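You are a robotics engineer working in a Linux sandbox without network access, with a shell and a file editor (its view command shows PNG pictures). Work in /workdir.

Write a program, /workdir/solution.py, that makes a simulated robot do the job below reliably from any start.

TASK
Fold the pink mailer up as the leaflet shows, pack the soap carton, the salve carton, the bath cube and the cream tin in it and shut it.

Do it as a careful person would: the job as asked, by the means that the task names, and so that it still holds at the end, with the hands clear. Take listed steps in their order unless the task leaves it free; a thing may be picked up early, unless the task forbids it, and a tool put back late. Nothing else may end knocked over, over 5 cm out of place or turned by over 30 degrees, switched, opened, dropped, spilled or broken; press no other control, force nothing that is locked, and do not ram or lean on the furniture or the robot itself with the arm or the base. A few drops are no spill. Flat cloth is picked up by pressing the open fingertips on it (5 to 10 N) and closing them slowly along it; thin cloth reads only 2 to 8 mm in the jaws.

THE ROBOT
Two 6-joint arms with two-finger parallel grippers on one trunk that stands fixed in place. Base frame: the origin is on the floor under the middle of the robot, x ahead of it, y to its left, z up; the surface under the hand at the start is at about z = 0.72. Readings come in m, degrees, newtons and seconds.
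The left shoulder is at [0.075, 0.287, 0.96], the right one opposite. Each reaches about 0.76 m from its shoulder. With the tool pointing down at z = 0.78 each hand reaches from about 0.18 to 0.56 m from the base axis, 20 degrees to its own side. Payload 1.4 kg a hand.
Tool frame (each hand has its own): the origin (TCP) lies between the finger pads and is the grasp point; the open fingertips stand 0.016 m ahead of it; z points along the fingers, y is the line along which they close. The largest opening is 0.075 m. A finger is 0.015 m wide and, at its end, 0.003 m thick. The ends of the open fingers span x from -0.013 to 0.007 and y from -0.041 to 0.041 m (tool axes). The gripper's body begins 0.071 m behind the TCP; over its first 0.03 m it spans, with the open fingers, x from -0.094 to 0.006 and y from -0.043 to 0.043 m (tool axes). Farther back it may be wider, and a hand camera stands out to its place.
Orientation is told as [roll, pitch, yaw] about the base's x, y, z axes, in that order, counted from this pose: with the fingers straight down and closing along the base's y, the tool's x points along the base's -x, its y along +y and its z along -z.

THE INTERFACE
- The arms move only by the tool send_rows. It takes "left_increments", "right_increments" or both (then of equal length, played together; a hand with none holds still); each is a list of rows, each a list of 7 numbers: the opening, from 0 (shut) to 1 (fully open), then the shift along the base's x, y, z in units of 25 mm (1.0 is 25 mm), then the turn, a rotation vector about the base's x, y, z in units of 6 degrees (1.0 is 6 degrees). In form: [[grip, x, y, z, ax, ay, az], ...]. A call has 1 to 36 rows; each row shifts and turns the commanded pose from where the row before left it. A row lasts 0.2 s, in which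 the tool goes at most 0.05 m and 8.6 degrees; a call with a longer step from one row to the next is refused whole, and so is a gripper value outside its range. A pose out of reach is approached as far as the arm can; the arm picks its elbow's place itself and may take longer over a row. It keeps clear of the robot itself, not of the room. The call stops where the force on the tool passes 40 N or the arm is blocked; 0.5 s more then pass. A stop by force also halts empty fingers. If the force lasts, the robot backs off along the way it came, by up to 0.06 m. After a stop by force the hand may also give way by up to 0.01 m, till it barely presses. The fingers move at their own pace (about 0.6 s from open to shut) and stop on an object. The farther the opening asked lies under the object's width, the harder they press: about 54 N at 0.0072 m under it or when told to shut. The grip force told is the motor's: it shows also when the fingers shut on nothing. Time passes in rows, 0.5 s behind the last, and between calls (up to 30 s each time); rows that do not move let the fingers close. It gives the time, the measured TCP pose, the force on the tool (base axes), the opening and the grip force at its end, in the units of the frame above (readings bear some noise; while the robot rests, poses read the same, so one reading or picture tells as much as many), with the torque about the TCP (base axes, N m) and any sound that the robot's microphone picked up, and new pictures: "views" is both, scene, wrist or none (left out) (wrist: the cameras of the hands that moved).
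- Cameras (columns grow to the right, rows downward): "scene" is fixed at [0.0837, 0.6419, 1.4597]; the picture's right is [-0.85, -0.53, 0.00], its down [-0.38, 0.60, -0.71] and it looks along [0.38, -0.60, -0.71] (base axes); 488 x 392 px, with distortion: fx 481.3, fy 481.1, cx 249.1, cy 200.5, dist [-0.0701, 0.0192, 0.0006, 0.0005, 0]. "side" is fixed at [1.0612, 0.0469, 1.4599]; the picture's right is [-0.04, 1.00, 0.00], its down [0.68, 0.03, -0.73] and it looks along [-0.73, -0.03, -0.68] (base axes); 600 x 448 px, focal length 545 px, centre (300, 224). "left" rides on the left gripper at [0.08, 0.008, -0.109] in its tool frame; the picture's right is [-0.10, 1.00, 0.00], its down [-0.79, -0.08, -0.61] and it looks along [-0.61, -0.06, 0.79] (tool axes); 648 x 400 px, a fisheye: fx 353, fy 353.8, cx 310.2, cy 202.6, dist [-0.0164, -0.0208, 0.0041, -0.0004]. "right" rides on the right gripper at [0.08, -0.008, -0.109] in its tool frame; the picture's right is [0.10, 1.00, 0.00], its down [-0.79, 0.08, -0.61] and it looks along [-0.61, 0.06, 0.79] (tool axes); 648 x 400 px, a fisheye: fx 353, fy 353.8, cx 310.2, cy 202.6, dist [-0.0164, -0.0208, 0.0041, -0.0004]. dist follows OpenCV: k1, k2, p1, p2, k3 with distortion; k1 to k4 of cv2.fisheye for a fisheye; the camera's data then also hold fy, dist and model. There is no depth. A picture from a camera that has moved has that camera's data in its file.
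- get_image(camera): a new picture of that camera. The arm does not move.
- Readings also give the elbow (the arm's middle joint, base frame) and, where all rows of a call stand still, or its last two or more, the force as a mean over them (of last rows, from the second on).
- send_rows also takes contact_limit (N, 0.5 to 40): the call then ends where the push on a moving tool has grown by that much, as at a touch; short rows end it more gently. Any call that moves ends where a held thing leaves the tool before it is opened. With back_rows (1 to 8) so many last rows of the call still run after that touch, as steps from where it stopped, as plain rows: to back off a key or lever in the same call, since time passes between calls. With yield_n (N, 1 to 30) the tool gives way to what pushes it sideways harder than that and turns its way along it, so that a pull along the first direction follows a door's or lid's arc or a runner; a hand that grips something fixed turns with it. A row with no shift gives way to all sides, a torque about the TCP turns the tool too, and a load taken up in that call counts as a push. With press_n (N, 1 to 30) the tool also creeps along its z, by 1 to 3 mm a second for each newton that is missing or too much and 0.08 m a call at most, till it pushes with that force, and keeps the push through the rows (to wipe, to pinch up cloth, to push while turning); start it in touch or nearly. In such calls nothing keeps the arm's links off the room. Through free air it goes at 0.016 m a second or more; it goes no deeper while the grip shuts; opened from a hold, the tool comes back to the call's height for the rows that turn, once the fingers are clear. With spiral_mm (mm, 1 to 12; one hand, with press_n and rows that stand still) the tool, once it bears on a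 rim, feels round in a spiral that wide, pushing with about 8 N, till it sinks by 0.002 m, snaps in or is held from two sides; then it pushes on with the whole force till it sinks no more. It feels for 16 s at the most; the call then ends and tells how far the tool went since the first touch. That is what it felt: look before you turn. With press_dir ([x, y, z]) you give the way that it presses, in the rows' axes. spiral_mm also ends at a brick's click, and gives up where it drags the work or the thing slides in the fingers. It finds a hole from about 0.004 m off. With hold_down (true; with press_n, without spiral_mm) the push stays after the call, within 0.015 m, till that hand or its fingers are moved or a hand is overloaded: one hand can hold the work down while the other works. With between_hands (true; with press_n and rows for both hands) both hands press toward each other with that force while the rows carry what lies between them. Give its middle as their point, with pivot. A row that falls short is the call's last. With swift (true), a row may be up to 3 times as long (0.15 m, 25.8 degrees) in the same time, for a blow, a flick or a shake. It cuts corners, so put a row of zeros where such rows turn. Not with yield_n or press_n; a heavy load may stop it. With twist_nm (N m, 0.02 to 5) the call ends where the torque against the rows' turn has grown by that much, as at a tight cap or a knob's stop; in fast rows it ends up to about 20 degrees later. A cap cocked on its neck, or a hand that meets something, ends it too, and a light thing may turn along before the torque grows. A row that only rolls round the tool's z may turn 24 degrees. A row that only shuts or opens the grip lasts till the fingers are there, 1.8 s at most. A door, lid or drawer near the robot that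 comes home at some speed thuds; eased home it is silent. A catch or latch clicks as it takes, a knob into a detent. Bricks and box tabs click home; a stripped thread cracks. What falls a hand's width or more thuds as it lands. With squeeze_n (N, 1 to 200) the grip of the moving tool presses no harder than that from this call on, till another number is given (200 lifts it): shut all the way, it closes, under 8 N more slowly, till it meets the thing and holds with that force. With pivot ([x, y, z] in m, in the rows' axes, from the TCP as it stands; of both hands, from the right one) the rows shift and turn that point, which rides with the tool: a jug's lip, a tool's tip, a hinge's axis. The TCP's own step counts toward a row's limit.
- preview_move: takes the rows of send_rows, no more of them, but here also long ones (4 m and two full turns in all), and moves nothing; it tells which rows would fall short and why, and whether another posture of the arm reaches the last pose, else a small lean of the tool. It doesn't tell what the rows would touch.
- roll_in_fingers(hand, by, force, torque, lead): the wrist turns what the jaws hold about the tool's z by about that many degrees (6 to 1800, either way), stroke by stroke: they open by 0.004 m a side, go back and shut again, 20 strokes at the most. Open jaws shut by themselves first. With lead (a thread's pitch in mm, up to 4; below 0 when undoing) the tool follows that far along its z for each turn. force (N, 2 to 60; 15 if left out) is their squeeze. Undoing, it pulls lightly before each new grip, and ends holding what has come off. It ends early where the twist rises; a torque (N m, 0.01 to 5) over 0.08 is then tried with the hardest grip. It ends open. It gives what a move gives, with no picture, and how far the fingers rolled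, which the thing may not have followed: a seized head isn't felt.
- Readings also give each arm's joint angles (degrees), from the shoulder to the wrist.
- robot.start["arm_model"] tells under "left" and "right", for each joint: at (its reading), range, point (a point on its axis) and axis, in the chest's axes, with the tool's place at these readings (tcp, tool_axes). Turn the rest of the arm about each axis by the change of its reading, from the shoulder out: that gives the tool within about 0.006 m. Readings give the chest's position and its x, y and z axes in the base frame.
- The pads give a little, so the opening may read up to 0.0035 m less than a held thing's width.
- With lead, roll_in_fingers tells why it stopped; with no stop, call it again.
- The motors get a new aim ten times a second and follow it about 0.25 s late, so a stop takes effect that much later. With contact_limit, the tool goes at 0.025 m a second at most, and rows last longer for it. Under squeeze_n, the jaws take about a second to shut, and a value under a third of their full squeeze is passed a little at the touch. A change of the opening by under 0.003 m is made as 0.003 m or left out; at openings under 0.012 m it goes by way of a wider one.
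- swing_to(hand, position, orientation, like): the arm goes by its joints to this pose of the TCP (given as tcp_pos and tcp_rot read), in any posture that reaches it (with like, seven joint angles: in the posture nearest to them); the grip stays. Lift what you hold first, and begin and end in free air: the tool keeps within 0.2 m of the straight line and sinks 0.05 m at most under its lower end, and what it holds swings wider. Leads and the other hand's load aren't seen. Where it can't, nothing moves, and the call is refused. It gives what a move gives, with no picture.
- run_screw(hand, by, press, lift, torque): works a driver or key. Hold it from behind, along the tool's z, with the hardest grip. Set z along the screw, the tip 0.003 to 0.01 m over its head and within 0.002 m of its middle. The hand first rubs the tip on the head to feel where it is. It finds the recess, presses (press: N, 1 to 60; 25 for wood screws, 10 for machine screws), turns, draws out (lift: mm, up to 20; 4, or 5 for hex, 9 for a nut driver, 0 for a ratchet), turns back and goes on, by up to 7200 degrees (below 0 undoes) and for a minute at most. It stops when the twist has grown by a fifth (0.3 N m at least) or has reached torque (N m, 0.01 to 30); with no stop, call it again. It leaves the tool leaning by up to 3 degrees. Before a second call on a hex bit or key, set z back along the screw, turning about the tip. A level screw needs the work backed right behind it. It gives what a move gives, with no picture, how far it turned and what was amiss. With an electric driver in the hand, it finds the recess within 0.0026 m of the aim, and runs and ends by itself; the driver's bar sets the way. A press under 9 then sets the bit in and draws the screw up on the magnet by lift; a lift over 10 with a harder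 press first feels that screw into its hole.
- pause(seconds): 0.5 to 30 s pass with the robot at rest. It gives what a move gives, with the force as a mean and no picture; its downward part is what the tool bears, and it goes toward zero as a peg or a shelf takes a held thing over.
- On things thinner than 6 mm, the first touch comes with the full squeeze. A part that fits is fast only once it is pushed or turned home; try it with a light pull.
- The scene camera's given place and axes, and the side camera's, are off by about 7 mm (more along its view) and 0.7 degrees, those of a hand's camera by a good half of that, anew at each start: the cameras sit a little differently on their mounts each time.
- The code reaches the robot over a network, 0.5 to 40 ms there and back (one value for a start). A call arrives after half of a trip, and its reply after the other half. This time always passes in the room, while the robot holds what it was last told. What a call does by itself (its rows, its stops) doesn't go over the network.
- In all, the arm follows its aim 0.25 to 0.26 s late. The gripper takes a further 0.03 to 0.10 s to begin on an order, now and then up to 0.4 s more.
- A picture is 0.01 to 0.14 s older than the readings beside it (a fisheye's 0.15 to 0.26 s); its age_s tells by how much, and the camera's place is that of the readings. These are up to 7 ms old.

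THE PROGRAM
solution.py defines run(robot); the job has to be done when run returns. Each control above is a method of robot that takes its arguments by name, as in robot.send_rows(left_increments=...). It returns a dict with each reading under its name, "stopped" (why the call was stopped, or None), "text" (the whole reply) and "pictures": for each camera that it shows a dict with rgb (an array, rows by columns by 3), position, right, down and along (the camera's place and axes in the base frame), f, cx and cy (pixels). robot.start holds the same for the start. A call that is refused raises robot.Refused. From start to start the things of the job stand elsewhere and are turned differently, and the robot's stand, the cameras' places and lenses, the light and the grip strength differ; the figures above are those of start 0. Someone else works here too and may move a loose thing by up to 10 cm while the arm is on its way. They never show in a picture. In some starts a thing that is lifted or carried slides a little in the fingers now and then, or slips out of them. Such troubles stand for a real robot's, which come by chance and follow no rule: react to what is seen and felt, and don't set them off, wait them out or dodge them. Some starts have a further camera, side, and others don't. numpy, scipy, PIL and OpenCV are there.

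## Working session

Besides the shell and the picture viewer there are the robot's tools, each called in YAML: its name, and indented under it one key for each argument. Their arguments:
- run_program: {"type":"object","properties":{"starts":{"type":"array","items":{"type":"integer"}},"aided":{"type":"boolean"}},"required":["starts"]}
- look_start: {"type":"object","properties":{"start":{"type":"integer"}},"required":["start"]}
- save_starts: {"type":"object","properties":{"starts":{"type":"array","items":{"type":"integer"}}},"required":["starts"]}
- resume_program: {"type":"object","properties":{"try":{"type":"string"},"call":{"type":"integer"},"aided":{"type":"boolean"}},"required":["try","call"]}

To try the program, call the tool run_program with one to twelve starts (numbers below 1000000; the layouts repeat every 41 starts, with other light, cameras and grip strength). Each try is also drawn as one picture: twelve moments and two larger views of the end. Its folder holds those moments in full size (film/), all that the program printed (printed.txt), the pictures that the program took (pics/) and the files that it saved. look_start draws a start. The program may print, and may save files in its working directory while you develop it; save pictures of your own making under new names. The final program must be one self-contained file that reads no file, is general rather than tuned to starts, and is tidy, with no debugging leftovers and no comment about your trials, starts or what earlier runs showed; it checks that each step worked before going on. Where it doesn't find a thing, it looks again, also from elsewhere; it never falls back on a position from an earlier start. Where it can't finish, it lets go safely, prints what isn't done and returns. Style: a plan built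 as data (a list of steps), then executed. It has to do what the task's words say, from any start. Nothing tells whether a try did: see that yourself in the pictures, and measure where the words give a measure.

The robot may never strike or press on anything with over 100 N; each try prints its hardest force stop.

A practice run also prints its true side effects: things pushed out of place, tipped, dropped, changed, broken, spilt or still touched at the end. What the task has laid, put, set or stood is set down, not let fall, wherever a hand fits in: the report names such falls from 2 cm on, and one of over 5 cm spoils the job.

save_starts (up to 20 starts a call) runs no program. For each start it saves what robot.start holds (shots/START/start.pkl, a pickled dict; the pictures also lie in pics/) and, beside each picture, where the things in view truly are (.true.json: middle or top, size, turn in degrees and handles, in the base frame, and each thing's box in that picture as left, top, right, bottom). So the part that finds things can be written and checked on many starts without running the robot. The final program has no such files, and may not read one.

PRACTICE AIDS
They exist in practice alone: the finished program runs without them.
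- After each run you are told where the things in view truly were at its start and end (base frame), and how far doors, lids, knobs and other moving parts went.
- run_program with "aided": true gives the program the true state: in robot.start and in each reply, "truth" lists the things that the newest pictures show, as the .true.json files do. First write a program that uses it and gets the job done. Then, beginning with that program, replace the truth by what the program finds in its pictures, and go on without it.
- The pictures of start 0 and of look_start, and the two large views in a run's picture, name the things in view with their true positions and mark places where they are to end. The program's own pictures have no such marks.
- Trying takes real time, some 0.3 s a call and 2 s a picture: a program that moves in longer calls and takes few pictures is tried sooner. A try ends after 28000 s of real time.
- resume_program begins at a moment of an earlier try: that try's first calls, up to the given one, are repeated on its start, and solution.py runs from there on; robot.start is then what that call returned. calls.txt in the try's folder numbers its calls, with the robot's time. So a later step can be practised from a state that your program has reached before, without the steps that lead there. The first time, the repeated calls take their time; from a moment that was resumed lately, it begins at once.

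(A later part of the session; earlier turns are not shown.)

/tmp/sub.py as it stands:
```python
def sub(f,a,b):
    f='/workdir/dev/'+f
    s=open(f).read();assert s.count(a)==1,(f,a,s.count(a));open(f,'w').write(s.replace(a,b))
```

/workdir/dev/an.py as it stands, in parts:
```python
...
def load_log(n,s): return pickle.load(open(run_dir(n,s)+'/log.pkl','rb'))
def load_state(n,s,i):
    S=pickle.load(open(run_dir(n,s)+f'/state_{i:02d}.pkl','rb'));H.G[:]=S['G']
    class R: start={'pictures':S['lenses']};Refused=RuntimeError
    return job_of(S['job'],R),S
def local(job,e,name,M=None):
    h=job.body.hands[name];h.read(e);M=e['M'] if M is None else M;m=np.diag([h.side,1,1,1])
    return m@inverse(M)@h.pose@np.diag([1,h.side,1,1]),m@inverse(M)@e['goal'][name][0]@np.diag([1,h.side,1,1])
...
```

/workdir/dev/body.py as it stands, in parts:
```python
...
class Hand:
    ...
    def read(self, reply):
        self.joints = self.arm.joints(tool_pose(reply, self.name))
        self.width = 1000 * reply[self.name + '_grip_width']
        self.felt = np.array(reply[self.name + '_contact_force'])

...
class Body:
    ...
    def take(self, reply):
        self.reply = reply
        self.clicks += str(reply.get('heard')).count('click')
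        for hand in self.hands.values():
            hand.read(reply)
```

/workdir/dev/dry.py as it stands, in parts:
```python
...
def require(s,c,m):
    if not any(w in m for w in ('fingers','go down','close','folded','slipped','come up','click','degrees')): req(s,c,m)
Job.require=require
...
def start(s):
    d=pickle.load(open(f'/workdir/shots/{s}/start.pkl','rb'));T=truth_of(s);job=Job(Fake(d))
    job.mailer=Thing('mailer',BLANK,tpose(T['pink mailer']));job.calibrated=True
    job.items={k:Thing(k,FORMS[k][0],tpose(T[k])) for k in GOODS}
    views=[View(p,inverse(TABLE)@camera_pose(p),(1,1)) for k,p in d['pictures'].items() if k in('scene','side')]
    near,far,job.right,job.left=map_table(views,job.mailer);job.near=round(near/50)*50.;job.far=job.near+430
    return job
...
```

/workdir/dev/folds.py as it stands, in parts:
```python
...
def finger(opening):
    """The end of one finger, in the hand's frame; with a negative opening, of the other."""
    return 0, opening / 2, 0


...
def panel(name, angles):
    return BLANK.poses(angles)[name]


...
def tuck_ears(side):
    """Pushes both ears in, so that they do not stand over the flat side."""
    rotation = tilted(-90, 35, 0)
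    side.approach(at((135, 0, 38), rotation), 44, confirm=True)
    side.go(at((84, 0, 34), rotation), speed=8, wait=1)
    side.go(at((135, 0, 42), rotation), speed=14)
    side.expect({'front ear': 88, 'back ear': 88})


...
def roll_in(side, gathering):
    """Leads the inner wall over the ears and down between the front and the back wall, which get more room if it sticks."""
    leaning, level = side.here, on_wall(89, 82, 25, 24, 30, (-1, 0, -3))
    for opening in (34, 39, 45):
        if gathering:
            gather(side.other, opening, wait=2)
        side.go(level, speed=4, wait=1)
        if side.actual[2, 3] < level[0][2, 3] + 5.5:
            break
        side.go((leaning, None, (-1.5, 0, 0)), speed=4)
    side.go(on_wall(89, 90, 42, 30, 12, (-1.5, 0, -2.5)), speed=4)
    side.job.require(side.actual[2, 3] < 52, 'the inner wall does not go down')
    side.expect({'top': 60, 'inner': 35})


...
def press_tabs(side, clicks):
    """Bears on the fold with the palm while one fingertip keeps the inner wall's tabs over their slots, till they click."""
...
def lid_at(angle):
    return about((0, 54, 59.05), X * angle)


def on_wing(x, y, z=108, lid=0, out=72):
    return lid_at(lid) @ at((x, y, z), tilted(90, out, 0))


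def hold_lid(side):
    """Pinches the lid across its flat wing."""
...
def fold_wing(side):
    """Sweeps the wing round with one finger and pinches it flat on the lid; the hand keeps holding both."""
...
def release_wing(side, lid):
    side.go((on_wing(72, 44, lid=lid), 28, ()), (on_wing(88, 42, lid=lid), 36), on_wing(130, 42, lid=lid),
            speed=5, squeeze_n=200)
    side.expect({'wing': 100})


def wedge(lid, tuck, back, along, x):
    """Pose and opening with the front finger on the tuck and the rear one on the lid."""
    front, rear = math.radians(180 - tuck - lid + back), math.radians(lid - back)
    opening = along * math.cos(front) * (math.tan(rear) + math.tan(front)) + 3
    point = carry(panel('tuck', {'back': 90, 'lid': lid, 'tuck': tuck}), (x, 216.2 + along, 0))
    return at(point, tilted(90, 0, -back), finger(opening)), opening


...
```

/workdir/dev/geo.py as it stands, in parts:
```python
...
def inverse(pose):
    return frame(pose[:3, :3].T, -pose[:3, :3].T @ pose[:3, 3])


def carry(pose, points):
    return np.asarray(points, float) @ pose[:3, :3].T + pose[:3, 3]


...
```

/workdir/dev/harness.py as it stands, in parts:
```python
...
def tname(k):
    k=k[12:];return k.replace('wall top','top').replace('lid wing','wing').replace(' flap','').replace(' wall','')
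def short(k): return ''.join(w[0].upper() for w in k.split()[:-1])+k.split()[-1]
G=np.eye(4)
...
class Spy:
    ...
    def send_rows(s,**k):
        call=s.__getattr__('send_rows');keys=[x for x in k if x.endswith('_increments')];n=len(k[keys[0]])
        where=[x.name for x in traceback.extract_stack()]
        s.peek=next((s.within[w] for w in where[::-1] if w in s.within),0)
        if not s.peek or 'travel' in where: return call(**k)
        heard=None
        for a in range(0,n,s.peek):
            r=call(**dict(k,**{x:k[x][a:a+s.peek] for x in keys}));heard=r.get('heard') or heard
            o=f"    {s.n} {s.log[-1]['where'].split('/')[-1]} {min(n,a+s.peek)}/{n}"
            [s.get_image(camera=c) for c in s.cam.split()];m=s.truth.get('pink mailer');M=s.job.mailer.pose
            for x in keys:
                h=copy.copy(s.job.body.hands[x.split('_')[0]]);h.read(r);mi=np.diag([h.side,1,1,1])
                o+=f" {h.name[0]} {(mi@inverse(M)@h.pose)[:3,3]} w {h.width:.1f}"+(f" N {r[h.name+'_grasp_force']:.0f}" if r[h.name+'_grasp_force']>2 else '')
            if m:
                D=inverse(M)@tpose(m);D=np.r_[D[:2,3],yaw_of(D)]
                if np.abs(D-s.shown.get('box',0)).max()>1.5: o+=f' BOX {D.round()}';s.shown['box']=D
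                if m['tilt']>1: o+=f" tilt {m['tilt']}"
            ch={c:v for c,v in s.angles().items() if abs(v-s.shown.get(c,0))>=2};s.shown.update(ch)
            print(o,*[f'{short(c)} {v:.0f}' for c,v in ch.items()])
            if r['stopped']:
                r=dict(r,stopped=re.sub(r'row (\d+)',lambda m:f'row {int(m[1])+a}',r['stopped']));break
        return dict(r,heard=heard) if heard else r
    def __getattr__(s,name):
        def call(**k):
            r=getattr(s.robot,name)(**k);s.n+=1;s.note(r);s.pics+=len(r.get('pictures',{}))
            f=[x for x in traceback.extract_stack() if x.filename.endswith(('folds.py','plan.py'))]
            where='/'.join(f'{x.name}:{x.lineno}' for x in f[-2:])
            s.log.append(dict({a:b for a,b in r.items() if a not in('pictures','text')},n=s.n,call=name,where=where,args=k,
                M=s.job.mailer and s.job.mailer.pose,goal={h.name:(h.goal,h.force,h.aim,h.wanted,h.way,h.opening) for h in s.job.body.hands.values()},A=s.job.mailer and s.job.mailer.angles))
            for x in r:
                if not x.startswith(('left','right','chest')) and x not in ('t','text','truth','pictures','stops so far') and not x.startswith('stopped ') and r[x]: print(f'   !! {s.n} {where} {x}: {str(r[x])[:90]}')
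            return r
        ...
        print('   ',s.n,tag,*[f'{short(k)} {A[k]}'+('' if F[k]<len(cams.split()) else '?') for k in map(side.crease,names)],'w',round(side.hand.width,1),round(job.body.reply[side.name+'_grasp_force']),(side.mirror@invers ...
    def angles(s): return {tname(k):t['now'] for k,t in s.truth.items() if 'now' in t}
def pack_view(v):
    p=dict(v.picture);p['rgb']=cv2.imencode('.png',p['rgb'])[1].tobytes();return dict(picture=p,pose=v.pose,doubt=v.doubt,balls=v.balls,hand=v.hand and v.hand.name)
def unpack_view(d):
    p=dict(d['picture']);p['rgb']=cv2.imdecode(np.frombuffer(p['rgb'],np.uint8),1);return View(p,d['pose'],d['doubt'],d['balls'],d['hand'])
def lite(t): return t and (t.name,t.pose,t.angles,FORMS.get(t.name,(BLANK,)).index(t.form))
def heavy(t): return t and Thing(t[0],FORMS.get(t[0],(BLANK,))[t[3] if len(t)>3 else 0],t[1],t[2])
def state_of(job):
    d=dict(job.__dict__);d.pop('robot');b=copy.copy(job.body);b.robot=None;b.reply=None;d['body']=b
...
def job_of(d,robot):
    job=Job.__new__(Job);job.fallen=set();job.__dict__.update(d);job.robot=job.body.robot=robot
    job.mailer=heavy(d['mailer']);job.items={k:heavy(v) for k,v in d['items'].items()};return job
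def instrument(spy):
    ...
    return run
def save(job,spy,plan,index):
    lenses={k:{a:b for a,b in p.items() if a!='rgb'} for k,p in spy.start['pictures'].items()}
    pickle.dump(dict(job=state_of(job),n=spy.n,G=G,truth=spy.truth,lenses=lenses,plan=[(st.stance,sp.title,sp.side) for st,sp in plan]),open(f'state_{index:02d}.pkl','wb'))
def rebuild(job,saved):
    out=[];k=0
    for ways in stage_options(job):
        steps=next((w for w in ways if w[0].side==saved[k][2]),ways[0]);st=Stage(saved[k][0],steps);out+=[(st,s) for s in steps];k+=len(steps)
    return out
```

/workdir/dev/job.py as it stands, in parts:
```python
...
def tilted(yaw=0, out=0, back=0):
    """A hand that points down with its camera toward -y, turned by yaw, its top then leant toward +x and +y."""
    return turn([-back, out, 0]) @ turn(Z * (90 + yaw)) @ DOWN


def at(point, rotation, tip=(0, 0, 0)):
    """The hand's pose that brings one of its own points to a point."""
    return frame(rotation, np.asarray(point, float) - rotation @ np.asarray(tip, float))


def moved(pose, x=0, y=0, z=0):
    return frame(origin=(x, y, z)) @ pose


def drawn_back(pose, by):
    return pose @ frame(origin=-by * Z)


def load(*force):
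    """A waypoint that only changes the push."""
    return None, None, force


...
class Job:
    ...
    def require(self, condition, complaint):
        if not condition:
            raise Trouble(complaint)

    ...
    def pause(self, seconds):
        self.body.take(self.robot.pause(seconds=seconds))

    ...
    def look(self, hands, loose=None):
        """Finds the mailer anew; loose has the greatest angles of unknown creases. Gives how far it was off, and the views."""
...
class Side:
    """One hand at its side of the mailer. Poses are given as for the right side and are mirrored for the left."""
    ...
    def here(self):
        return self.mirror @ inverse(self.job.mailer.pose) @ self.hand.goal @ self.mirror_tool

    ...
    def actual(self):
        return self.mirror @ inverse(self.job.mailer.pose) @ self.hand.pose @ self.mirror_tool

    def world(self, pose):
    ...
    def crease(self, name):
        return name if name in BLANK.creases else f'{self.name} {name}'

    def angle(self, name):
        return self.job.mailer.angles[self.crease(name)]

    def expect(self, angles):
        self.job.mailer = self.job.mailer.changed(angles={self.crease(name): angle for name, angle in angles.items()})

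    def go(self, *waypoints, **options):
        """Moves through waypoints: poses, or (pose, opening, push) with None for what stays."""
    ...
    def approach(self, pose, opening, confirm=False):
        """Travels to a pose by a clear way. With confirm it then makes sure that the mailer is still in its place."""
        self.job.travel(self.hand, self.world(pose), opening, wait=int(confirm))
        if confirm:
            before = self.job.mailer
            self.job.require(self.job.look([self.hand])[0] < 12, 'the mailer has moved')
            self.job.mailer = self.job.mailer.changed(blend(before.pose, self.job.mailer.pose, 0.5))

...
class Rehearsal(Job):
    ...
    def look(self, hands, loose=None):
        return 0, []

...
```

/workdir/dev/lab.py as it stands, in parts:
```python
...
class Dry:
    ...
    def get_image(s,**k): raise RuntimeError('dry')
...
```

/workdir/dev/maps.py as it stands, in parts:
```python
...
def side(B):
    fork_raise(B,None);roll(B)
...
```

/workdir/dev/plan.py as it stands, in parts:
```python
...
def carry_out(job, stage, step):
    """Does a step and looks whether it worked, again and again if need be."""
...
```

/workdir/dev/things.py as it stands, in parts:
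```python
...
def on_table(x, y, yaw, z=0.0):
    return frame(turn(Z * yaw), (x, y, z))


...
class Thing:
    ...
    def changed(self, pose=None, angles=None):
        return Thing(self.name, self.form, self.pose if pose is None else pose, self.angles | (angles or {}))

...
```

```bash
cd /workdir/dev; cat > /tmp/t.py <<'E'
from an import *
def walls(tr):
    o={}
    m=[t for t in tr if t['name']=='pink mailer']
    if not m: return o
    R=on_table(0,0,m[0]['yaw'])[:3,:3]
    for t in tr:
        if t['name'].endswith(' ear') and 'axis' in t:
            a=R.T@np.array(t['axis']);a*=np.sign(a[2]);w='back' if 'back' in t['name'] else 'front'
            o[w]=round(90-math.degrees(math.asin(a[1]))*(1 if w=='back' else -1),1)
    for t in tr:
        if t['name'].endswith(' ear') and 'left' in t['name']: o[short(tname(t['name']))]=round(t['now'])
    return o
for s in (30,9,21,12,33,0,13,37):
    print('==',s)
    job,S=load_state(119,s,6);last=None;L=load_log(119,s)
    for i,e in enumerate(L):
        if e['n']>S['n'] and e['call']=='send_rows' and ('gather' in e['where'] or 'roll_in' in e['where']) and 'fold_side' in e['where']+L[i-1]['where']+'fold_side' and L[i+1]['call']=='get_image':
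            w={}
            for x in L[i+1:i+4]: w.update(walls(x.get('truth') or []))
            pl,gl=local(job,e,'left')
            print(e['n'],e['where'].split('/')[-1],'L',pl[:3,3],'off',(pl-gl)[:3,3],round(e['left_grip_width']*1000),w)
        if e['n']>S['n'] and 'press_tabs' in e['where']: break
E
python3 - < /tmp/t.py | cut -c1-420
```

```text
== 30
331 gather:200 L [73.6 -3.9 44.8] off [ 4.9 -3.9 -8.9] 27 {'back': 88.3, 'front': 92.3, 'LFear': 78, 'LBear': 76}
335 gather:200 L [73.5 -4.1 48.1] off [ 4.9 -4.1 -7.1] 33 {'back': 84.8, 'front': 88.3, 'LFear': 79, 'LBear': 76}
339 roll_in:260 L [73.5 -4.1 48.1] off [ 4.9 -4.1 -7.1] 33 {'back': 84.8, 'front': 88.3, 'LFear': 79, 'LBear': 76}
343 roll_in:264 L [73.7 -4.  47.9] off [ 5.1 -4.  -7.2] 33 {'back': 84.8, 'front': 88.3, 'LFear': 79, 'LBear': 76}
347 gather:200 L [74.2 -4.5 45. ] off [ 5.6 -4.5 -8.7] 27 {'back': 86.6, 'front': 91.1, 'LFear': 78, 'LBear': 75}
== 9
310 gather:200 L [74.3  0.6 46.5] off [ 5.6  0.6 -7.3] 26 {'back': 91.7, 'front': 85.4, 'LBear': 77, 'LFear': 82}
314 gather:200 L [74.1  0.7 49.7] off [ 5.4  0.7 -5.4] 33 {'back': 87.1, 'front': 81.4, 'LBear': 77, 'LFear': 82}
318 roll_in:260 L [74.2  0.8 49.5] off [ 5.5  0.8 -5.6] 33 {'back': 87.1, 'front': 81.9, 'LBear': 77, 'LFear': 82}
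322 roll_in:264 L [74.2  0.7 49.4] off [ 5.5  0.7 -5.7] 33 {'back': 87.1, 'front': 81.9, 'LBear': 77, 'LFear': 82}
326 gather:200 L [75.   0.5 46.4] off [ 6.4  0.5 -7.4] 26 {'back': 89.4, 'front': 84.8, 'LBear': 77, 'LFear': 82}
== 21
312 gather:200 L [73.1  1.7 48.1] off [ 4.4  1.7 -5.7] 27 {'back': 92.3, 'front': 82.0, 'LBear': 76, 'LFear': 82}
316 gather:200 L [72.7  1.9 50.5] off [ 4.   1.9 -4.7] 33 {'back': 88.3, 'front': 79.0, 'LBear': 77, 'LFear': 82}
320 roll_in:260 L [72.8  1.9 50.2] off [ 4.1  1.9 -4.9] 33 {'back': 88.3, 'front': 79.0, 'LBear': 77, 'LFear': 82}
324 roll_in:264 L [72.8  1.9 50.2] off [ 4.1  1.9 -4.9] 33 {'back': 88.3, 'front': 79.0, 'LBear': 77, 'LFear': 82}
328 gather:200 L [73.3  1.5 47.9] off [ 4.6  1.5 -5.8] 26 {'back': 90.6, 'front': 81.4, 'LBear': 77, 'LFear': 82}
== 12
374 gather:200 L [74.7 -1.4 45.6] off [ 6.  -1.4 -8.1] 26 {'back': 90.6, 'front': 88.3, 'LFear': 79, 'LBear': 72}
378 gather:200 L [74.6 -1.2 48.9] off [ 5.9 -1.2 -6.3] 34 {'back': 85.4, 'front': 83.7, 'LBear': 72, 'LFear': 79}
382 roll_in:260 L [74.7 -1.  48.5] off [ 6.1 -1.  -6.6] 34 {'back': 86.0, 'front': 84.2, 'LBear': 72, 'LFear': 79}
386 roll_in:264 L [74.9 -1.1 48.5] off [ 6.3 -1.1 -6.6] 34 {'back': 86.0, 'front': 84.8, 'LBear': 72, 'LFear': 78}
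390 gather:200 L [75.7 -1.2 45.6] off [ 7.  -1.2 -8.1] 26 {'back': 87.7, 'front': 87.7, 'LBear': 71, 'LFear': 77}
== 33
313 gather:200 L [71.2  1.8 48.3] off [ 2.5  1.8 -5.5] 26 {'back': 92.3, 'front': 84.8, 'LBear': 78, 'LFear': 83}
317 gather:200 L [70.8  1.9 51.1] off [ 2.1  1.9 -4. ] 34 {'back': 87.1, 'front': 80.8, 'LBear': 79, 'LFear': 84}
321 roll_in:260 L [70.8  1.9 50.9] off [ 2.2  1.9 -4.2] 33 {'back': 87.7, 'front': 81.4, 'LBear': 79, 'LFear': 84}
325 roll_in:264 L [70.8  1.9 50.8] off [ 2.2  1.9 -4.3] 33 {'back': 87.7, 'front': 81.4, 'LBear': 79, 'LFear': 84}
329 gather:200 L [71.2  1.9 48.1] off [ 2.5  1.9 -5.6] 26 {'back': 91.1, 'front': 84.3, 'LBear': 78, 'LFear': 84}
== 0
324 gather:200 L [74.8  0.1 45.2] off [ 6.1  0.1 -8.5] 26 {'back': 90.0, 'front': 92.3, 'LFear': 80, 'LBear': 73}
328 gather:200 L [74.4 -0.1 48.4] off [ 5.7 -0.1 -6.8] 34 {'back': 85.4, 'front': 87.7, 'LFear': 81, 'LBear': 74}
332 roll_in:260 L [74.4 -0.1 48.4] off [ 5.7 -0.1 -6.8] 34 {'back': 85.4, 'front': 87.7, 'LFear': 81, 'LBear': 74}
336 roll_in:264 L [74.5 -0.2 48.3] off [ 5.8 -0.2 -6.9] 34 {'back': 86.0, 'front': 87.7, 'LFear': 81, 'LBear': 74}
340 gather:200 L [75.  -0.  45.5] off [ 6.4 -0.  -8.2] 26 {'back': 87.1, 'front': 89.4, 'LFear': 80, 'LBear': 74}
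== 13
367 gather:200 L [73.  -1.7 46.2] off [ 4.3 -1.7 -7.6] 26 {'back': 90.0, 'front': 87.1, 'LBear': 75, 'LFear': 82}
371 gather:200 L [72.8 -1.6 49.3] off [ 4.2 -1.6 -5.8] 33 {'back': 85.4, 'front': 83.1, 'LBear': 76, 'LFear': 82}
375 roll_in:260 L [72.9 -1.5 49.2] off [ 4.2 -1.5 -6. ] 33 {'back': 85.4, 'front': 83.1, 'LBear': 76, 'LFear': 82}
379 roll_in:264 L [73.  -1.5 49.1] off [ 4.3 -1.5 -6. ] 33 {'back': 85.4, 'front': 83.7, 'LBear': 76, 'LFear': 82}
383 gather:200 L [73.5 -1.4 46.1] off [ 4.8 -1.4 -7.6] 25 {'back': 88.3, 'front': 86.0, 'LBear': 75, 'LFear': 82}
== 37
324 gather:200 L [71.4  1.5 46.6] off [ 2.8  1.5 -7.2] 26 {'back': 92.3, 'front': 81.9, 'LBear': 78, 'LFear': 79}
328 gather:200 L [71.2  1.6 49.2] off [ 2.5  1.6 -5.9] 33 {'back': 88.3, 'front': 79.0, 'LBear': 78, 'LFear': 80}
332 roll_in:260 L [71.3  1.7 49. ] off [ 2.7  1.7 -6.1] 33 {'back': 88.3, 'front': 79.0, 'LBear': 78, 'LFear': 79}
336 roll_in:264 L [71.4  1.7 48.9] off [ 2.7  1.7 -6.3] 33 {'back': 88.3, 'front': 79.0, 'LBear': 78, 'LFear': 79}
340 gather:200 L [72.7  1.  46.5] off [ 4.   1.  -7.3] 27 {'back': 90.6, 'front': 81.9, 'LBear': 78, 'LFear': 79}
```

```bash
cd /workdir/dev; cat /tmp/sub.py; cat > /tmp/e.py <<'E'
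import sys; sys.path.insert(0,'/tmp')
from sub import sub
sub('harness.py',"""    def angles(s): return {tname(k):t['now'] for k,t in s.truth.items() if 'now' in t}""",
"""    def angles(s):
        A={tname(k):t['now'] for k,t in s.truth.items() if 'now' in t}
        m=s.truth.get('pink mailer')
        for k,t in s.truth.items():
            if m and k.endswith(' ear') and 'axis' in t and s.n-s.fresh.get(k,-9)<4 and abs(t['axis'][2])>0.85:
                a=on_table(0,0,m['yaw'])[:3,:3].T@np.array(t['axis']);a*=np.sign(a[2]);w='back' if 'back' in k else 'front'
                A[w]=round(90-math.degrees(math.asin(a[1]))*(1 if w=='back' else -1),1)
        return A""")
sub('harness.py',"""def save(job,spy,plan,index):""","""def midway(cases,within=(),cam='side scene',drop=()):
    \"\"\"cases: (run folder, step index, call, function(job, plan, spy))\"\"\"
    def run(robot):
        real=sys.stdout;sys.stdout=open('out.txt','w',buffering=1);t0=time.time();best=[]
        for a,index,call,fn in cases:
            S=pickle.load(open(f'/workdir/runs/{a}/state_{index:02d}.pkl','rb'));L=pickle.load(open(f'/workdir/runs/{a}/log.pkl','rb'))
            e=next(x for x in L if x['n']==call);r=next(x for x in L[::-1] if x['n']<=call and 'left_tcp_pos' in x)
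            best.append((sum(np.abs(np.subtract(r[k],robot.start[k])).sum() for k in ('left_tcp_pos','right_tcp_pos'))+abs(r['t']-robot.start['t'])/1e3,a,call,fn,S,e))
        _,a,call,fn,S,e=min(best,key=lambda b:b[0]);print('midway',a,call)
        spy=Spy(robot,call,drop);spy.truth=S['truth'];G[:]=S['G'];job=job_of(S['job'],spy);spy.start['pictures']=S['lenses'];spy.job=job;instrument(spy)
        spy.within,spy.cam=dict(within),cam;job.mailer=job.mailer.changed(e['M'],e['A']);job.watching={}
        for n,h in job.body.hands.items(): h.goal,h.force,h.aim,h.wanted,h.way,h.opening=e['goal'][n]
        job.body.take(robot.start)
        try: fn(job,rebuild(job,S['plan']),spy)
        except Trouble as e: print('STOPPED',e)
        except Exception: traceback.print_exc(file=sys.stdout)
        finally:
            pickle.dump(spy.log,open('log.pkl','wb'));print(f'end call {spy.n} t {spy.t:.0f} real {time.time()-t0:.0f}')
            sys.stdout=real;print(*[l[:200] for l in open('out.txt')][-60:],sep='')
    return run
def save(job,spy,plan,index):""")
E
python3 /tmp/e.py; cd /workdir; for s in 30 9 21 12 33 0 13 37; do awk '/^\[6\]/{f=1} /^\[7\]/{f=0} f' runs/119_start$s/out.txt | tail -1 | cut -c55-; done; sed -n 349,356p runs/119_start30/calls.txt | cut -c1-150
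```

```text
def sub(f,a,b):
    f='/workdir/dev/'+f
    s=open(f).read();assert s.count(a)==1,(f,a,s.count(a));open(f,'w').write(s.replace(a,b))
5] ERR [ 0.2 -0.7  0.1] Router 90(90) | Rtop 84~90 Rinner 96~90 front 91~93 back 88~87 LFear 58~87

8] ERR [ 0.1 -0.2 -0.7] Router 85(90) | RFear 90~87 Rtop 81~90 Rinner 98~90 front 88~89 RBear 90~88 back 91~90 LBear 73~89
5] ERR [-0.4  0.1  0.3] Router 89(90) | front 90~92 Rinner 87~90 Rtop 93~90 RBear 90~87 LFear 68~87 RFear 90~73 back 90~90 LBear 61~86
6] ERR [ 1.5  0.2 -0.5] Router 88(90) | Rtop 94~90 Rinner 85~90 RFear 90~88 RBear 90~89 front 88~90 back 91~92
6] ERR [-1.2 -0.2  0.8] Router 89(90) | RBear 90~92 Rtop 95~90 Rinner 85~90 back 88~88 front 90~92
2] ERR [ 0.2 -0.2  0.5] Router 88(90) | RFear 89~89 Rinner 85~90 Rtop 94~90 front 87~90 RBear 90~91 back 88~89
 ] ERR [ 0.1 -1.5 -0.5] Router 88(90) | Rinner 86~90 Rtop 94~90 LBear 75~91 front 88~89 RBear 90~88 back 91~90
349 673.1 s get_image
350 673.1 s get_image
351 675.8 s send_rows
352 678.7 s send_rows
353 680.5 s send_rows
354 683.0 s send_rows
355 685.6 s send_rows
356 687.1 s send_rows
```

```bash
cd /workdir/dev; cp folds.py /tmp/folds_119.py; cat > /tmp/e.py <<'E'
import sys; sys.path.insert(0,'/tmp')
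from sub import sub
s=open('/workdir/dev/folds.py').read()
a=s.index('def wedge(lid, tuck')
s=s[:a]+'''def on_tuck(lid, tuck, along, back, opening, force=0, off=0):
    """The waypoint with the front finger on the tuck, that far from its crease."""
    pose = panel('tuck', {'back': 90, 'lid': lid, 'tuck': tuck})
    return at(carry(pose, (25, 216.2 + along, -off)), tilted(90, 0, -back), finger(opening)), opening, pose[:3, 2] * force


def wedge(lid, back, push, across=0, tuck=120, along=29):
    """The waypoint with the tuck's crease between the fingers, which push toward the lid's crease and across that."""
    front, rear = math.radians(180 - tuck - lid + back), math.radians(lid - back)
    opening = along * math.cos(front) * (math.tan(rear) + math.tan(front)) + 3
    return *on_tuck(lid, tuck, along, back, opening)[:2], lid_at(lid + 8)[:3, :3] @ (0, -across, -push)


def on_lid(lid, back, off, opening=72):
    """Pose and opening with the rear finger on the lid, that far from its end."""
    return at(carry(lid_at(lid), (25, 55.35, 163.5 - off)), tilted(90, 0, -back), finger(-opening)), opening


def fold_tuck(side, lid):
    """Sweeps the tuck down onto the wings, harder where it does not yield, and keeps it there between the fingers."""
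    def behind(tuck, force, off=2, along=43):
        return on_tuck(lid + 2, tuck, along - tuck / 14, lid + 2 - tuck / 18, 44, force, off)

    reached, force = side.angle('tuck'), 3
    side.approach(behind(reached, 0, 18, 64)[0], 44)
    side.go(behind(reached, 0, 18), behind(reached, 1), speed=10)
    side.other.go(load(0, 2.5, -3))
    while reached < 96:
        side.go(behind(min(reached + 25, 112), force), speed=7)
        _, y, z = carry(inverse(lid_at(lid + 2)) @ side.actual, finger(44))
        before, reached = reached, math.degrees(math.atan2(54 - y, z - 163.5))
        force += 1.5 * (reached < before + 11)
        side.job.require(force < 13, 'the tuck does not fold')
    side.other.go(load())
    for force in (8, 10, 12):
        side.go(wedge(lid, lid - 4, force, 1.5), speed=4, wait=2)
        if side.actual[2, 3] < side.here[2, 3] + 1.5:
            break
    side.expect({'tuck': 116})


def fold_wings(side):
    """Folds both wings in; the other hand goes on holding the lid and its wing."""
    job, other, rest = side.job, side.other, side.angle('lid')
    hold_lid(other)
    fold_wing(side)
    grip = other.here
    other.go((grip, 34, ()), drawn_back(grip, 25), moved(drawn_back(grip, 25), x=70, z=15), speed=10, wait=1, squeeze_n=200)
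    job.look([other.hand])
    fold_wing(other)
    release_wing(side, rest)
    other.go(on_wing(66, 51, lid=max(17, rest)), speed=5, wait=1)
    side.expect({'lid': max(15, rest)})


def shut_lid(side):
    """Folds the wings and the tuck, leads the tuck in behind the front wall and presses the lid down."""
    job, other = side.job, side.other
    fold_wings(side)
    job.look([side.hand], {'lid': 60})
    rest, rotation = side.angle('lid'), tilted(0, 54, 5)
    fold_tuck(side, rest)
    side.go(wedge(rest, rest - 4, 5.5, 1))
    release_wing(other, rest)
    other.go(moved(other.here, x=50, z=20))
    other.approach(at((45, 78, 48), rotation), 0)
    other.go(at((-2, 70, 40), rotation), at((-4, 61, 40), rotation), speed=6)
    for lid, back in ((28, 17), (45, 25), (58, 30), (64, 33), (70, 36)):
        if lid == 45:
            other.go(load(0, -2, 0))
        if lid > rest:
            side.go(wedge(lid, back, 6.5, 1.5), speed=5)
    other.go(load())
    for pose, force in ((on_lid(72, 25, 26, 50), 3), (on_lid(76, 15, 24), 4), (on_lid(84, 12, 24), 5), (on_lid(90, 10, 24), 12)):
        side.go((*pose, (0, 0, -force)), speed=4, wait=1)
    job.pause(8)
    side.go(load(), on_lid(60, 10, 24)[0], speed=4)
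    side.go(moved(side.here, z=45), speed=12)
    other.go(at((10, 72, 42), rotation), at((45, 78, 48), rotation), speed=8)
    side.expect({'lid': 90, 'tuck': 88})
    job.look([side.hand], {'lid': 100})
'''
open('/workdir/dev/folds.py','w').write(s)
sub('job.py',"""        return self.mirror @ inverse(self.job.mailer.pose) @ self.hand.pose @ self.mirror_tool
""","""        pose = self.hand.goal if self.job.rehearsing else self.hand.pose
        return self.mirror @ inverse(self.job.mailer.pose) @ pose @ self.mirror_tool
""")
sub('folds.py',"side.approach(at((135, 0, 38), rotation), 44, confirm=True)","side.approach(at((135, 0, 38), rotation), 44)")
sub('folds.py',"side.actual[2, 3] < 52,","side.actual[2, 3] < 49,")
sub('dry.py',"'click','degrees'","'click','degrees','fold'")
E
python3 /tmp/e.py; time python3 dry.py 3 12
```

```text
3 [449. 122. -95.] 300.0 [382.  74. -64.]l [ 372.   85. -118.]l [424. -20. -92.]l 0 D Aso 1 D 2 Asa Acr D 3 4 5 6 7 8 9 10 11 12 | t 919 n 318 p 194 cpu 32
12 [ 452.  -45. -134.] 350.0 [ 394.  -50. -118.]r [ 382.  105. -115.]l [424. -20. -92.]l 0 D Asa 1 Aso Aba D 2 D 3 4 5 6 7 8 9 10 11 12 | t 936 n 321 p 194 cpu 36
real	1m7.644s
user	1m7.705s
sys	0m0.084s
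```

```bash
cd /workdir; grep -h "^\[12\]" runs/119_start{13,0,21}/out.txt; cat > solution.py <<'E'
import sys; sys.path.insert(0,'/workdir/dev')
from harness import *
def tabs(job,plan,spy):
    side=Side(job,'right');spy.get_image(camera='side');print(spy.angles());press_tabs(side,job.body.clicks)
def lid(job,plan,spy):
    P.ATTEMPTS=1;spy.within=dict(fold_tuck=12,shut_lid=12,fold_wings=0);spy.cam='side';carry_out(job,*plan[12])
run=midway([('119_start30',6,352,tabs),('119_start9',6,331,tabs),('119_start13',12,int(open('/workdir/runs/119_start13/out.txt').read().split('[12] call ')[1].split()[0]),lid)],within=dict(press_tabs=3),cam='side left')
E
```

```text
[12] call 576 t 1083 real 2162: shut the lid (right)
[12] call 532 t 1010 real 1964: shut the lid (right)
[12] call 521 t 1014 real 2049: shut the lid (right)
```

resume_program:
  try: "119_start30"
  call: 352
  aided: true

```text
start 30: the program ran to its end; ended at 694 s after 43 calls; force stops 0; side effects: parcel left front ear is still touched; parcel left back ear is still touched; picture: runs/120_start30/film.png
truly, at the start (base frame, m): pink mailer middle [0.328, -0.077, 0.721], turned -56.0 degrees; soap carton middle [0.317, 0.258, 0.73], turned -96.0 degrees; pink mailer inside top [0.331, -0.075, 0.723], turned -56.0 degrees; salve carton middle [0.295, -0.348, 0.73], turned -77.0 degrees; bath cube middle [0.414, 0.289, 0.731], turned -82.0 degrees; cream tin middle [0.402, -0.334, 0.729], turned -90.0 degrees; pink mailer right front ear middle [0.327, -0.221, 0.721], turned to -0.0 degrees (shut 90.0, open 0.0); pink mailer right outer wall middle [0.399, -0.183, 0.721], turned to -0.0 degrees (shut 90.0, open 0.0); pink mailer right wall top middle [0.417, -0.21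, 0.721], turned to 0.0 degrees (shut 90.0, open 0.0); pink mailer right inner wall middle [0.435, -0.236, 0.721], turned to 0.0 degrees (shut 90.0, open 0.0); pink mailer front wall middle [0.259, -0.124, 0.721], turned to 0.0 degrees (shut 90.0, open 0.0); pink mailer left back ear middle [0.329, 0.067, 0.721], turned to 0.0 degrees (shut 90.0, open 0.0); pink mailer right back ear middle [0.462, -0.13, 0.721], turned to 0.0 degrees (shut 90.0, open 0.0); pink mailer left lid wing middle [0.403, 0.105, 0.721], turned to 0.0 degrees (shut 90.0, open 0.0); pink mailer left wall top middle [0.238, 0.055, 0.721], turned to -0.0 degrees (shut 90.0, open 0.0); pink mailer left inner wall middle [0.22, 0.081, 0.721], turned to 0.0 degrees (shut 90.0, open 0.0)
truly, at the end (base frame, m): pink mailer middle [0.426, -0.031, 0.722], turned -93.0 degrees; soap carton middle [0.315, 0.347, 0.73], turned -66.0 degrees; pink mailer inside top [0.43, -0.031, 0.723], turned -93.0 degrees; salve carton middle [0.295, -0.348, 0.73], turned -77.0 degrees; bath cube middle [0.492, 0.376, 0.731], turned -82.0 degrees; cream tin middle [0.469, -0.383, 0.729], turned -88.0 degrees; pink mailer right wall top middle [0.421, -0.126, 0.779], turned to 93.7 degrees (shut 90.0, open 0.0); pink mailer left front ear middle [0.401, 0.072, 0.749], turned to 73.4 degrees (shut 90.0, open 0.0); pink mailer left back ear middle [0.464, 0.069, 0.75], turned to 72.9 degrees (shut 90.0, open 0.0); pink mailer right inner wall middle [0.421, -0.122, 0.751], turned to 85.6 degrees (shut 90.0, open 0.0); pink mailer right outer wall middle [0.421, -0.129, 0.751], turned to 89.5 degrees (shut 90.0, open 0.0); pink mailer right front ear middle [0.392, -0.124, 0.749], turned to 89.5 degrees (shut 90.0,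 open 0.0); pink mailer left outer wall middle [0.433, 0.096, 0.722], turned to 0.4 degrees (shut 90.0, open 0.0); pink mailer right lid wing middle [0.479, -0.142, 0.833], turned to 0.0 degrees (shut 90.0, open 0.0); pink mailer right back ear middle [0.452, -0.128, 0.75], turned to 89.5 degrees (shut 90.0, open 0.0); pink mailer left lid wing middle [0.491, 0.074, 0.832], turned to 0.1 degrees (shut 90.0, open 0.0)
truly, parts that move: pink mailer right front ear turns from 90 (shut) to 0 (open) degrees: -0 at the start, -1.2 to 161.2 on the way, 89.5 at the end; pink mailer right outer wall turns from 90 (shut) to 0 (open) degrees: -0 at the start, -0.1 to 90.4 on the way, 89.5 at the end; pink mailer right wall top turns from 90 (shut) to 0 (open) degrees: 0 at the start, -0.5 to 98.5 on the way, 93.7 at the end; pink mailer right inner wall turns from 90 (shut) to 0 (open) degrees: 0 at the start, 0 to 110.7 on the way, 85.6 at the end; pink mailer front wall turns from 90 (shut) to 0 (open) degrees: 0 at the start, 0 to 139 on the way, 74.6 at the end; pink mailer left back ear turns from 90 (shut) to 0 (open) degrees: 0 at the start, -28.9 to 155.6 on the way, 72.9 at the end; pink mailer right back ear turns from 90 (shut) to 0 (open) degrees: 0 at the start, -1.2 to 154.6 on the way, 89.5 at the end; pink mailer left lid wing turns from 90 (shut) to 0 (open) degrees: 0 at the start, 0 to 0.1 on the way, 0.1 at the end
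midway 119_start30 352
{'right front ear': 89.5, 'right outer': 89.9, 'right top': 69.4, 'right inner': 110.7, 'front': 91.1, 'left back ear': 76.0, 'right back ear': 89.5, 'left wing': 0.1, 'left top': -0.4, 'left inner':     354 press_tabs:288 3/6 r [104.4  27.   18.1] w 12.9 BOX [ 5. -0.  0.] RFear 90 Router 90 Rtop 76 Rinner 104 front 91 LBear 73 RBear 90 Linner 13 back 87 LFear 73
    357 press_tabs:288 6/6 r [104.4  27.   18. ] w 12.9
   !! 360 press_tabs:289 heard: click, click
    360 press_tabs:289 3/10 r [105.2  25.5  12.3] w 12.9 Rtop 80 Rinner 100
    363 press_tabs:289 6/10 r [108.   21.9   8. ] w 12.6 Rtop 94 Rinner 86
    366 press_tabs:289 9/10 r [108.6  21.5   7.7] w 12.9
    369 press_tabs:289 10/10 r [108.6  21.5   7.7] w 12.9
    372 press_tabs:295 3/4 r [103.1  21.6   8.2] w 15.9
    375 press_tabs:295 4/4 r [103.1  21.6   8.2] w 15.6
    378 press_tabs:296 3/8 r [99.8 25.4 10.7] w 15.6
    381 press_tabs:296 6/8 r [98.7 25.3 11.6] w 15.9
    384 press_tabs:296 8/8 r [96.4 25.1 16.7] w 25.8
    387 press_tabs:297 3/7 r [94.7 16.3 45. ] w 25.8
    390 press_tabs:297 6/7 r [94.4  4.2 72.9] w 25.8
    393 press_tabs:297 7/7 r [94.4  0.9 82.1] w 25.8
end call 395 t 694 real 47
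```

```bash
cd /workdir; sed -i "s/press_tabs=3)/press_tabs=36)/" solution.py; sed -i 's/if abs(v-s.shown.get(c,0))>=2}/if abs(v-s.shown.get(c,0))>=(1 if c.endswith(("top","front","back","outer")) else 2)}/' dev/harness.py
```

```text
(no output)
```

resume_program:
  try: "119_start30"
  call: 352
  aided: true

```text
start 30: the program ran to its end; ended at 689 s after 16 calls; force stops 0; side effects: parcel left front ear is still touched; parcel left back ear is still touched; picture: runs/121_start30/film.png
truly, at the start (base frame, m): pink mailer middle [0.328, -0.077, 0.721], turned -56.0 degrees; soap carton middle [0.317, 0.258, 0.73], turned -96.0 degrees; pink mailer inside top [0.331, -0.075, 0.723], turned -56.0 degrees; salve carton middle [0.295, -0.348, 0.73], turned -77.0 degrees; bath cube middle [0.414, 0.289, 0.731], turned -82.0 degrees; cream tin middle [0.402, -0.334, 0.729], turned -90.0 degrees; pink mailer right front ear middle [0.327, -0.221, 0.721], turned to -0.0 degrees (shut 90.0, open 0.0); pink mailer right outer wall middle [0.399, -0.183, 0.721], turned to -0.0 degrees (shut 90.0, open 0.0); pink mailer right wall top middle [0.417, -0.21, 0.721], turned to 0.0 degrees (shut 90.0, open 0.0); pink mailer right inner wall middle [0.435, -0.236, 0.721], turned to 0.0 degrees (shut 90.0, open 0.0); pink mailer front wall middle [0.259, -0.124, 0.721], turned to 0.0 degrees (shut 90.0, open 0.0); pink mailer left back ear middle [0.329, 0.067, 0.721], turned to 0.0 degrees (shut 90.0, open 0.0); pink mailer right back ear middle [0.462, -0.13, 0.721], turned to 0.0 degrees (shut 90.0, open 0.0); pink mailer left lid wing middle [0.403, 0.105, 0.721], turned to 0.0 degrees (shut 90.0, open 0.0); pink mailer left wall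 top middle [0.238, 0.055, 0.721], turned to -0.0 degrees (shut 90.0, open 0.0); pink mailer left inner wall middle [0.22, 0.081, 0.721], turned to 0.0 degrees (shut 90.0, open 0.0)
truly, at the end (base frame, m): pink mailer middle [0.426, -0.03, 0.722], turned -93.0 degrees; soap carton middle [0.315, 0.347, 0.73], turned -66.0 degrees; pink mailer inside top [0.43, -0.03, 0.723], turned -93.0 degrees; salve carton middle [0.295, -0.348, 0.73], turned -77.0 degrees; bath cube middle [0.492, 0.376, 0.731], turned -82.0 degrees; cream tin middle [0.469, -0.383, 0.729], turned -88.0 degrees; pink mailer right wall top middle [0.42, -0.125, 0.779], turned to 93.6 degrees (shut 90.0, open 0.0); pink mailer left front ear middle [0.402, 0.072, 0.749], turned to 75.6 degrees (shut 90.0, open 0.0); pink mailer left back ear middle [0.465, 0.07, 0.75], turned to 72.9 degrees (shut 90.0, open 0.0); pink mailer right inner wall middle [0.421, -0.121, 0.751], turned to 85.7 degrees (shut 90.0, open 0.0); pink mailer right outer wall middle [0.42, -0.129, 0.751], turned to 89.5 degrees (shut 90.0, open 0.0); pink mailer right front ear middle [0.391, -0.123, 0.749], turned to 89.5 degrees (shut 90.0, open 0.0); pink mailer left outer wall middle [0.434, 0.097, 0.722], turned to 0.4 degrees (shut 90.0, open 0.0); pink mailer right lid wing middle [0.478, -0.142, 0.833], turned to 0.0 degrees (shut 90.0, open 0.0); pink mailer right back ear middle [0.452, -0.127, 0.75], turned to 89.5 degrees (shut 90.0, open 0.0); pink mailer left lid wing middle [0.491, 0.074, 0.832], turned to 0.1 degrees (shut 90.0, open 0.0)
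truly, parts that move: pink mailer right front ear turns from 90 (shut) to 0 (open) degrees: -0 at the start, -0 to 89.5 on the way, 89.5 at the end; pink mailer right outer wall turns from 90 (shut) to 0 (open) degrees: -0 at the start, -0 to 89.9 on the way, 89.5 at the end; pink mailer right wall top turns from 90 (shut) to 0 (open) degrees: 0 at the start, 0 to 94.5 on the way, 93.6 at the end; pink mailer right inner wall turns from 90 (shut) to 0 (open) degrees: 0 at the start, 0 to 110.7 on the way, 85.7 at the end; pink mailer front wall turns from 90 (shut) to 0 (open) degrees: 0 at the start, 0 to 0 on the way, 0 at the end; pink mailer left back ear turns from 90 (shut) to 0 (open) degrees: 0 at the start, 0 to 76 on the way, 72.9 at the end; pink mailer right back ear turns from 90 (shut) to 0 (open) degrees: 0 at the start, 0 to 89.5 on the way, 89.5 at the end; pink mailer left lid wing turns from 90 (shut) to 0 (open) degrees: 0 at the start, 0 to 0.1 on the way, 0.1 at the end
midway 119_start30 352
{'right front ear': 89.5, 'right outer': 89.9, 'right top': 69.3, 'right inner': 110.7, 'front': 91.1, 'left back ear': 76.0, 'right back ear': 89.5, 'left wing': 0.1, 'left top': -0.4, 'left inner':     354 press_tabs:288 6/6 r [103.5  26.6  17.8] w 12.9 BOX [ 4. -1.  0.] RFear 90 Router 90 Rtop 76 Rinner 104 front 91 LBear 73 RBear 90 Linner 13 back 87 LFear 76
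   !! 357 press_tabs:289 heard: click, click
    357 press_tabs:289 10/10 r [108.2  20.5   7.4] w 12.6 Rtop 94 Rinner 86
    360 press_tabs:295 4/4 r [102.   20.8   8.1] w 15.6
    363 press_tabs:296 8/8 r [96.  25.4 17.3] w 25.8
    366 press_tabs:297 7/7 r [94.2  1.7 82.2] w 25.8
end call 368 t 689 real 26
```

```bash
cd /workdir/dev; cat > /tmp/t.py <<'E'
from an import *
job,S=load_state(119,9,6)
for e in load_log(119,9):
    if 340<=e['n']<=353:
        if e['call']!='send_rows': print(e['n'],e['call'],e['args']);continue
        o=f"{e['n']} {e['where'].split('/')[-1]} {[k[0]+str(len(v)) for k,v in e['args'].items() if 'incr' in k]}"
        for name in HANDS:
            p,g=local(job,e,name);o+=f" {name[0]} {p[:3,3]} goal {g[:3,3]} w {e[name+'_grip_width']*1000:.0f} F {np.linalg.norm(e[name+'_contact_force']):.0f}"
        print(o)
for s in (30,21,12,33,0,13,37):
    print(s,[round(np.linalg.norm(e['right_contact_force'])) for e in load_log(119,s) if 'press_tabs:289' in e['where'] and 'right_increments' in e['args']],[round(np.linalg.norm(e['left_contact_force'])) for e in load_log(119,s) if 'press_tabs:289' in e['where'] and 'left_increments' in e['args']])
E
python3 - < /tmp/t.py | cut -c1-250
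```

```text
340 press_tabs:288 ['r6'] l [70.7  0.1 45.8] goal [68.7 -0.  53.7] w 27 F 12 r [112.8  23.7  15. ] goal [105.3  26.   16.3] w 13 F 5
341 press_tabs:289 ['r11'] l [66.7  2.6 53.3] goal [68.7 -0.  53.7] w 27 F 1 r [108.8  25.4  12.3] goal [105.3  26.   11.3] w 13 F 2
342 carry_out:341 ['r3'] l [67.7  2.8 51.4] goal [66.7  2.6 53.3] w 27 F 1 r [109.3  24.6  11.6] goal [108.8  25.4  12.3] w 13 F 5
343 carry_out:341 ['r3'] l [67.6  2.8 51.5] goal [66.7  2.6 53.3] w 27 F 1 r [109.2  24.6  11.5] goal [108.8  25.4  12.3] w 43 F 4
344 carry_out:341 ['r10'] l [67.6  2.8 51.5] goal [66.7  2.6 53.3] w 27 F 1 r [112.  -39.4  62.9] goal [104.6 -29.4  73.3] w 43 F 3
345 carry_out:341 ['l3'] l [66.6  2.5 51.5] goal [67.6  2.8 51.5] w 27 F 2 r [112.  -39.5  62.9] goal [104.6 -29.4  73.3] w 43 F 2
346 carry_out:341 ['l3'] l [66.1  2.7 52.5] goal [67.6  2.8 51.5] w 37 F 3 r [112.  -39.5  62.9] goal [104.6 -29.4  73.3] w 43 F 3
347 carry_out:341 ['l10'] l [119.9   1.8 113.1] goal [119.4   1.7 115.6] w 37 F 2 r [112.  -39.6  62.9] goal [104.6 -29.4  73.3] w 43 F 3
348 carry_out:343 ['l35'] l [238.6  27.8 169.2] goal [238.5  26.9 170. ] w 0 F 1 r [112.  -39.9  62.9] goal [104.6 -29.4  73.3] w 43 F 2
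349 swing_to {'hand': 'left', 'position': [0.4615748014152943, 0.2290711548488081, 0.912438638530568], 'orientation': [-1.6601737668962055, -36.54124732085577, -94.35450556759503], 'like': [1.4, 34.9, 0.0, 77.4, 73.1, 53.4, -94.8]}
350 carry_out:343 ['r22'] l [238.5  28.  169.4] goal [238.5  26.9 170. ] w 0 F 1 r [116.7 -37.   63.9] goal [199.9  -5.  170. ] w 7 F 1
351 swing_to {'hand': 'left', 'position': [0.4611, 0.2268, 0.9067], 'orientation': [-2.7999999999999785, -36.800000000000004, -93.59999999999998], 'like': [1.4, 34.8, 0.0, 77.4, 73.0, 53.4, -94.9]}
352 fold_side:306 ['r24'] l [238.5  28.  169.5] goal [238.5  28.  169.4] w 0 F 1 r [197.8  44.7 166.2] goal [194.4  46.9 170. ] w 6 F 4
353 swing_to {'hand': 'right', 'position': [0.455571300961764, -0.22726443413922298, 0.8989965110824298], 'orientation': [1.1129773463810277, -34.49908374551683, 100.12457770712702], 'like': [2.5, 33.5, 0.0, 80.5, 72.3, 57.2, -99.9]}
30 [26, 30, 34, 35, 28] [21]
21 [19] [24]
12 [19] [20]
33 [24] [25]
0 [21] [21]
13 [25] [22]
37 [24] [22]
```

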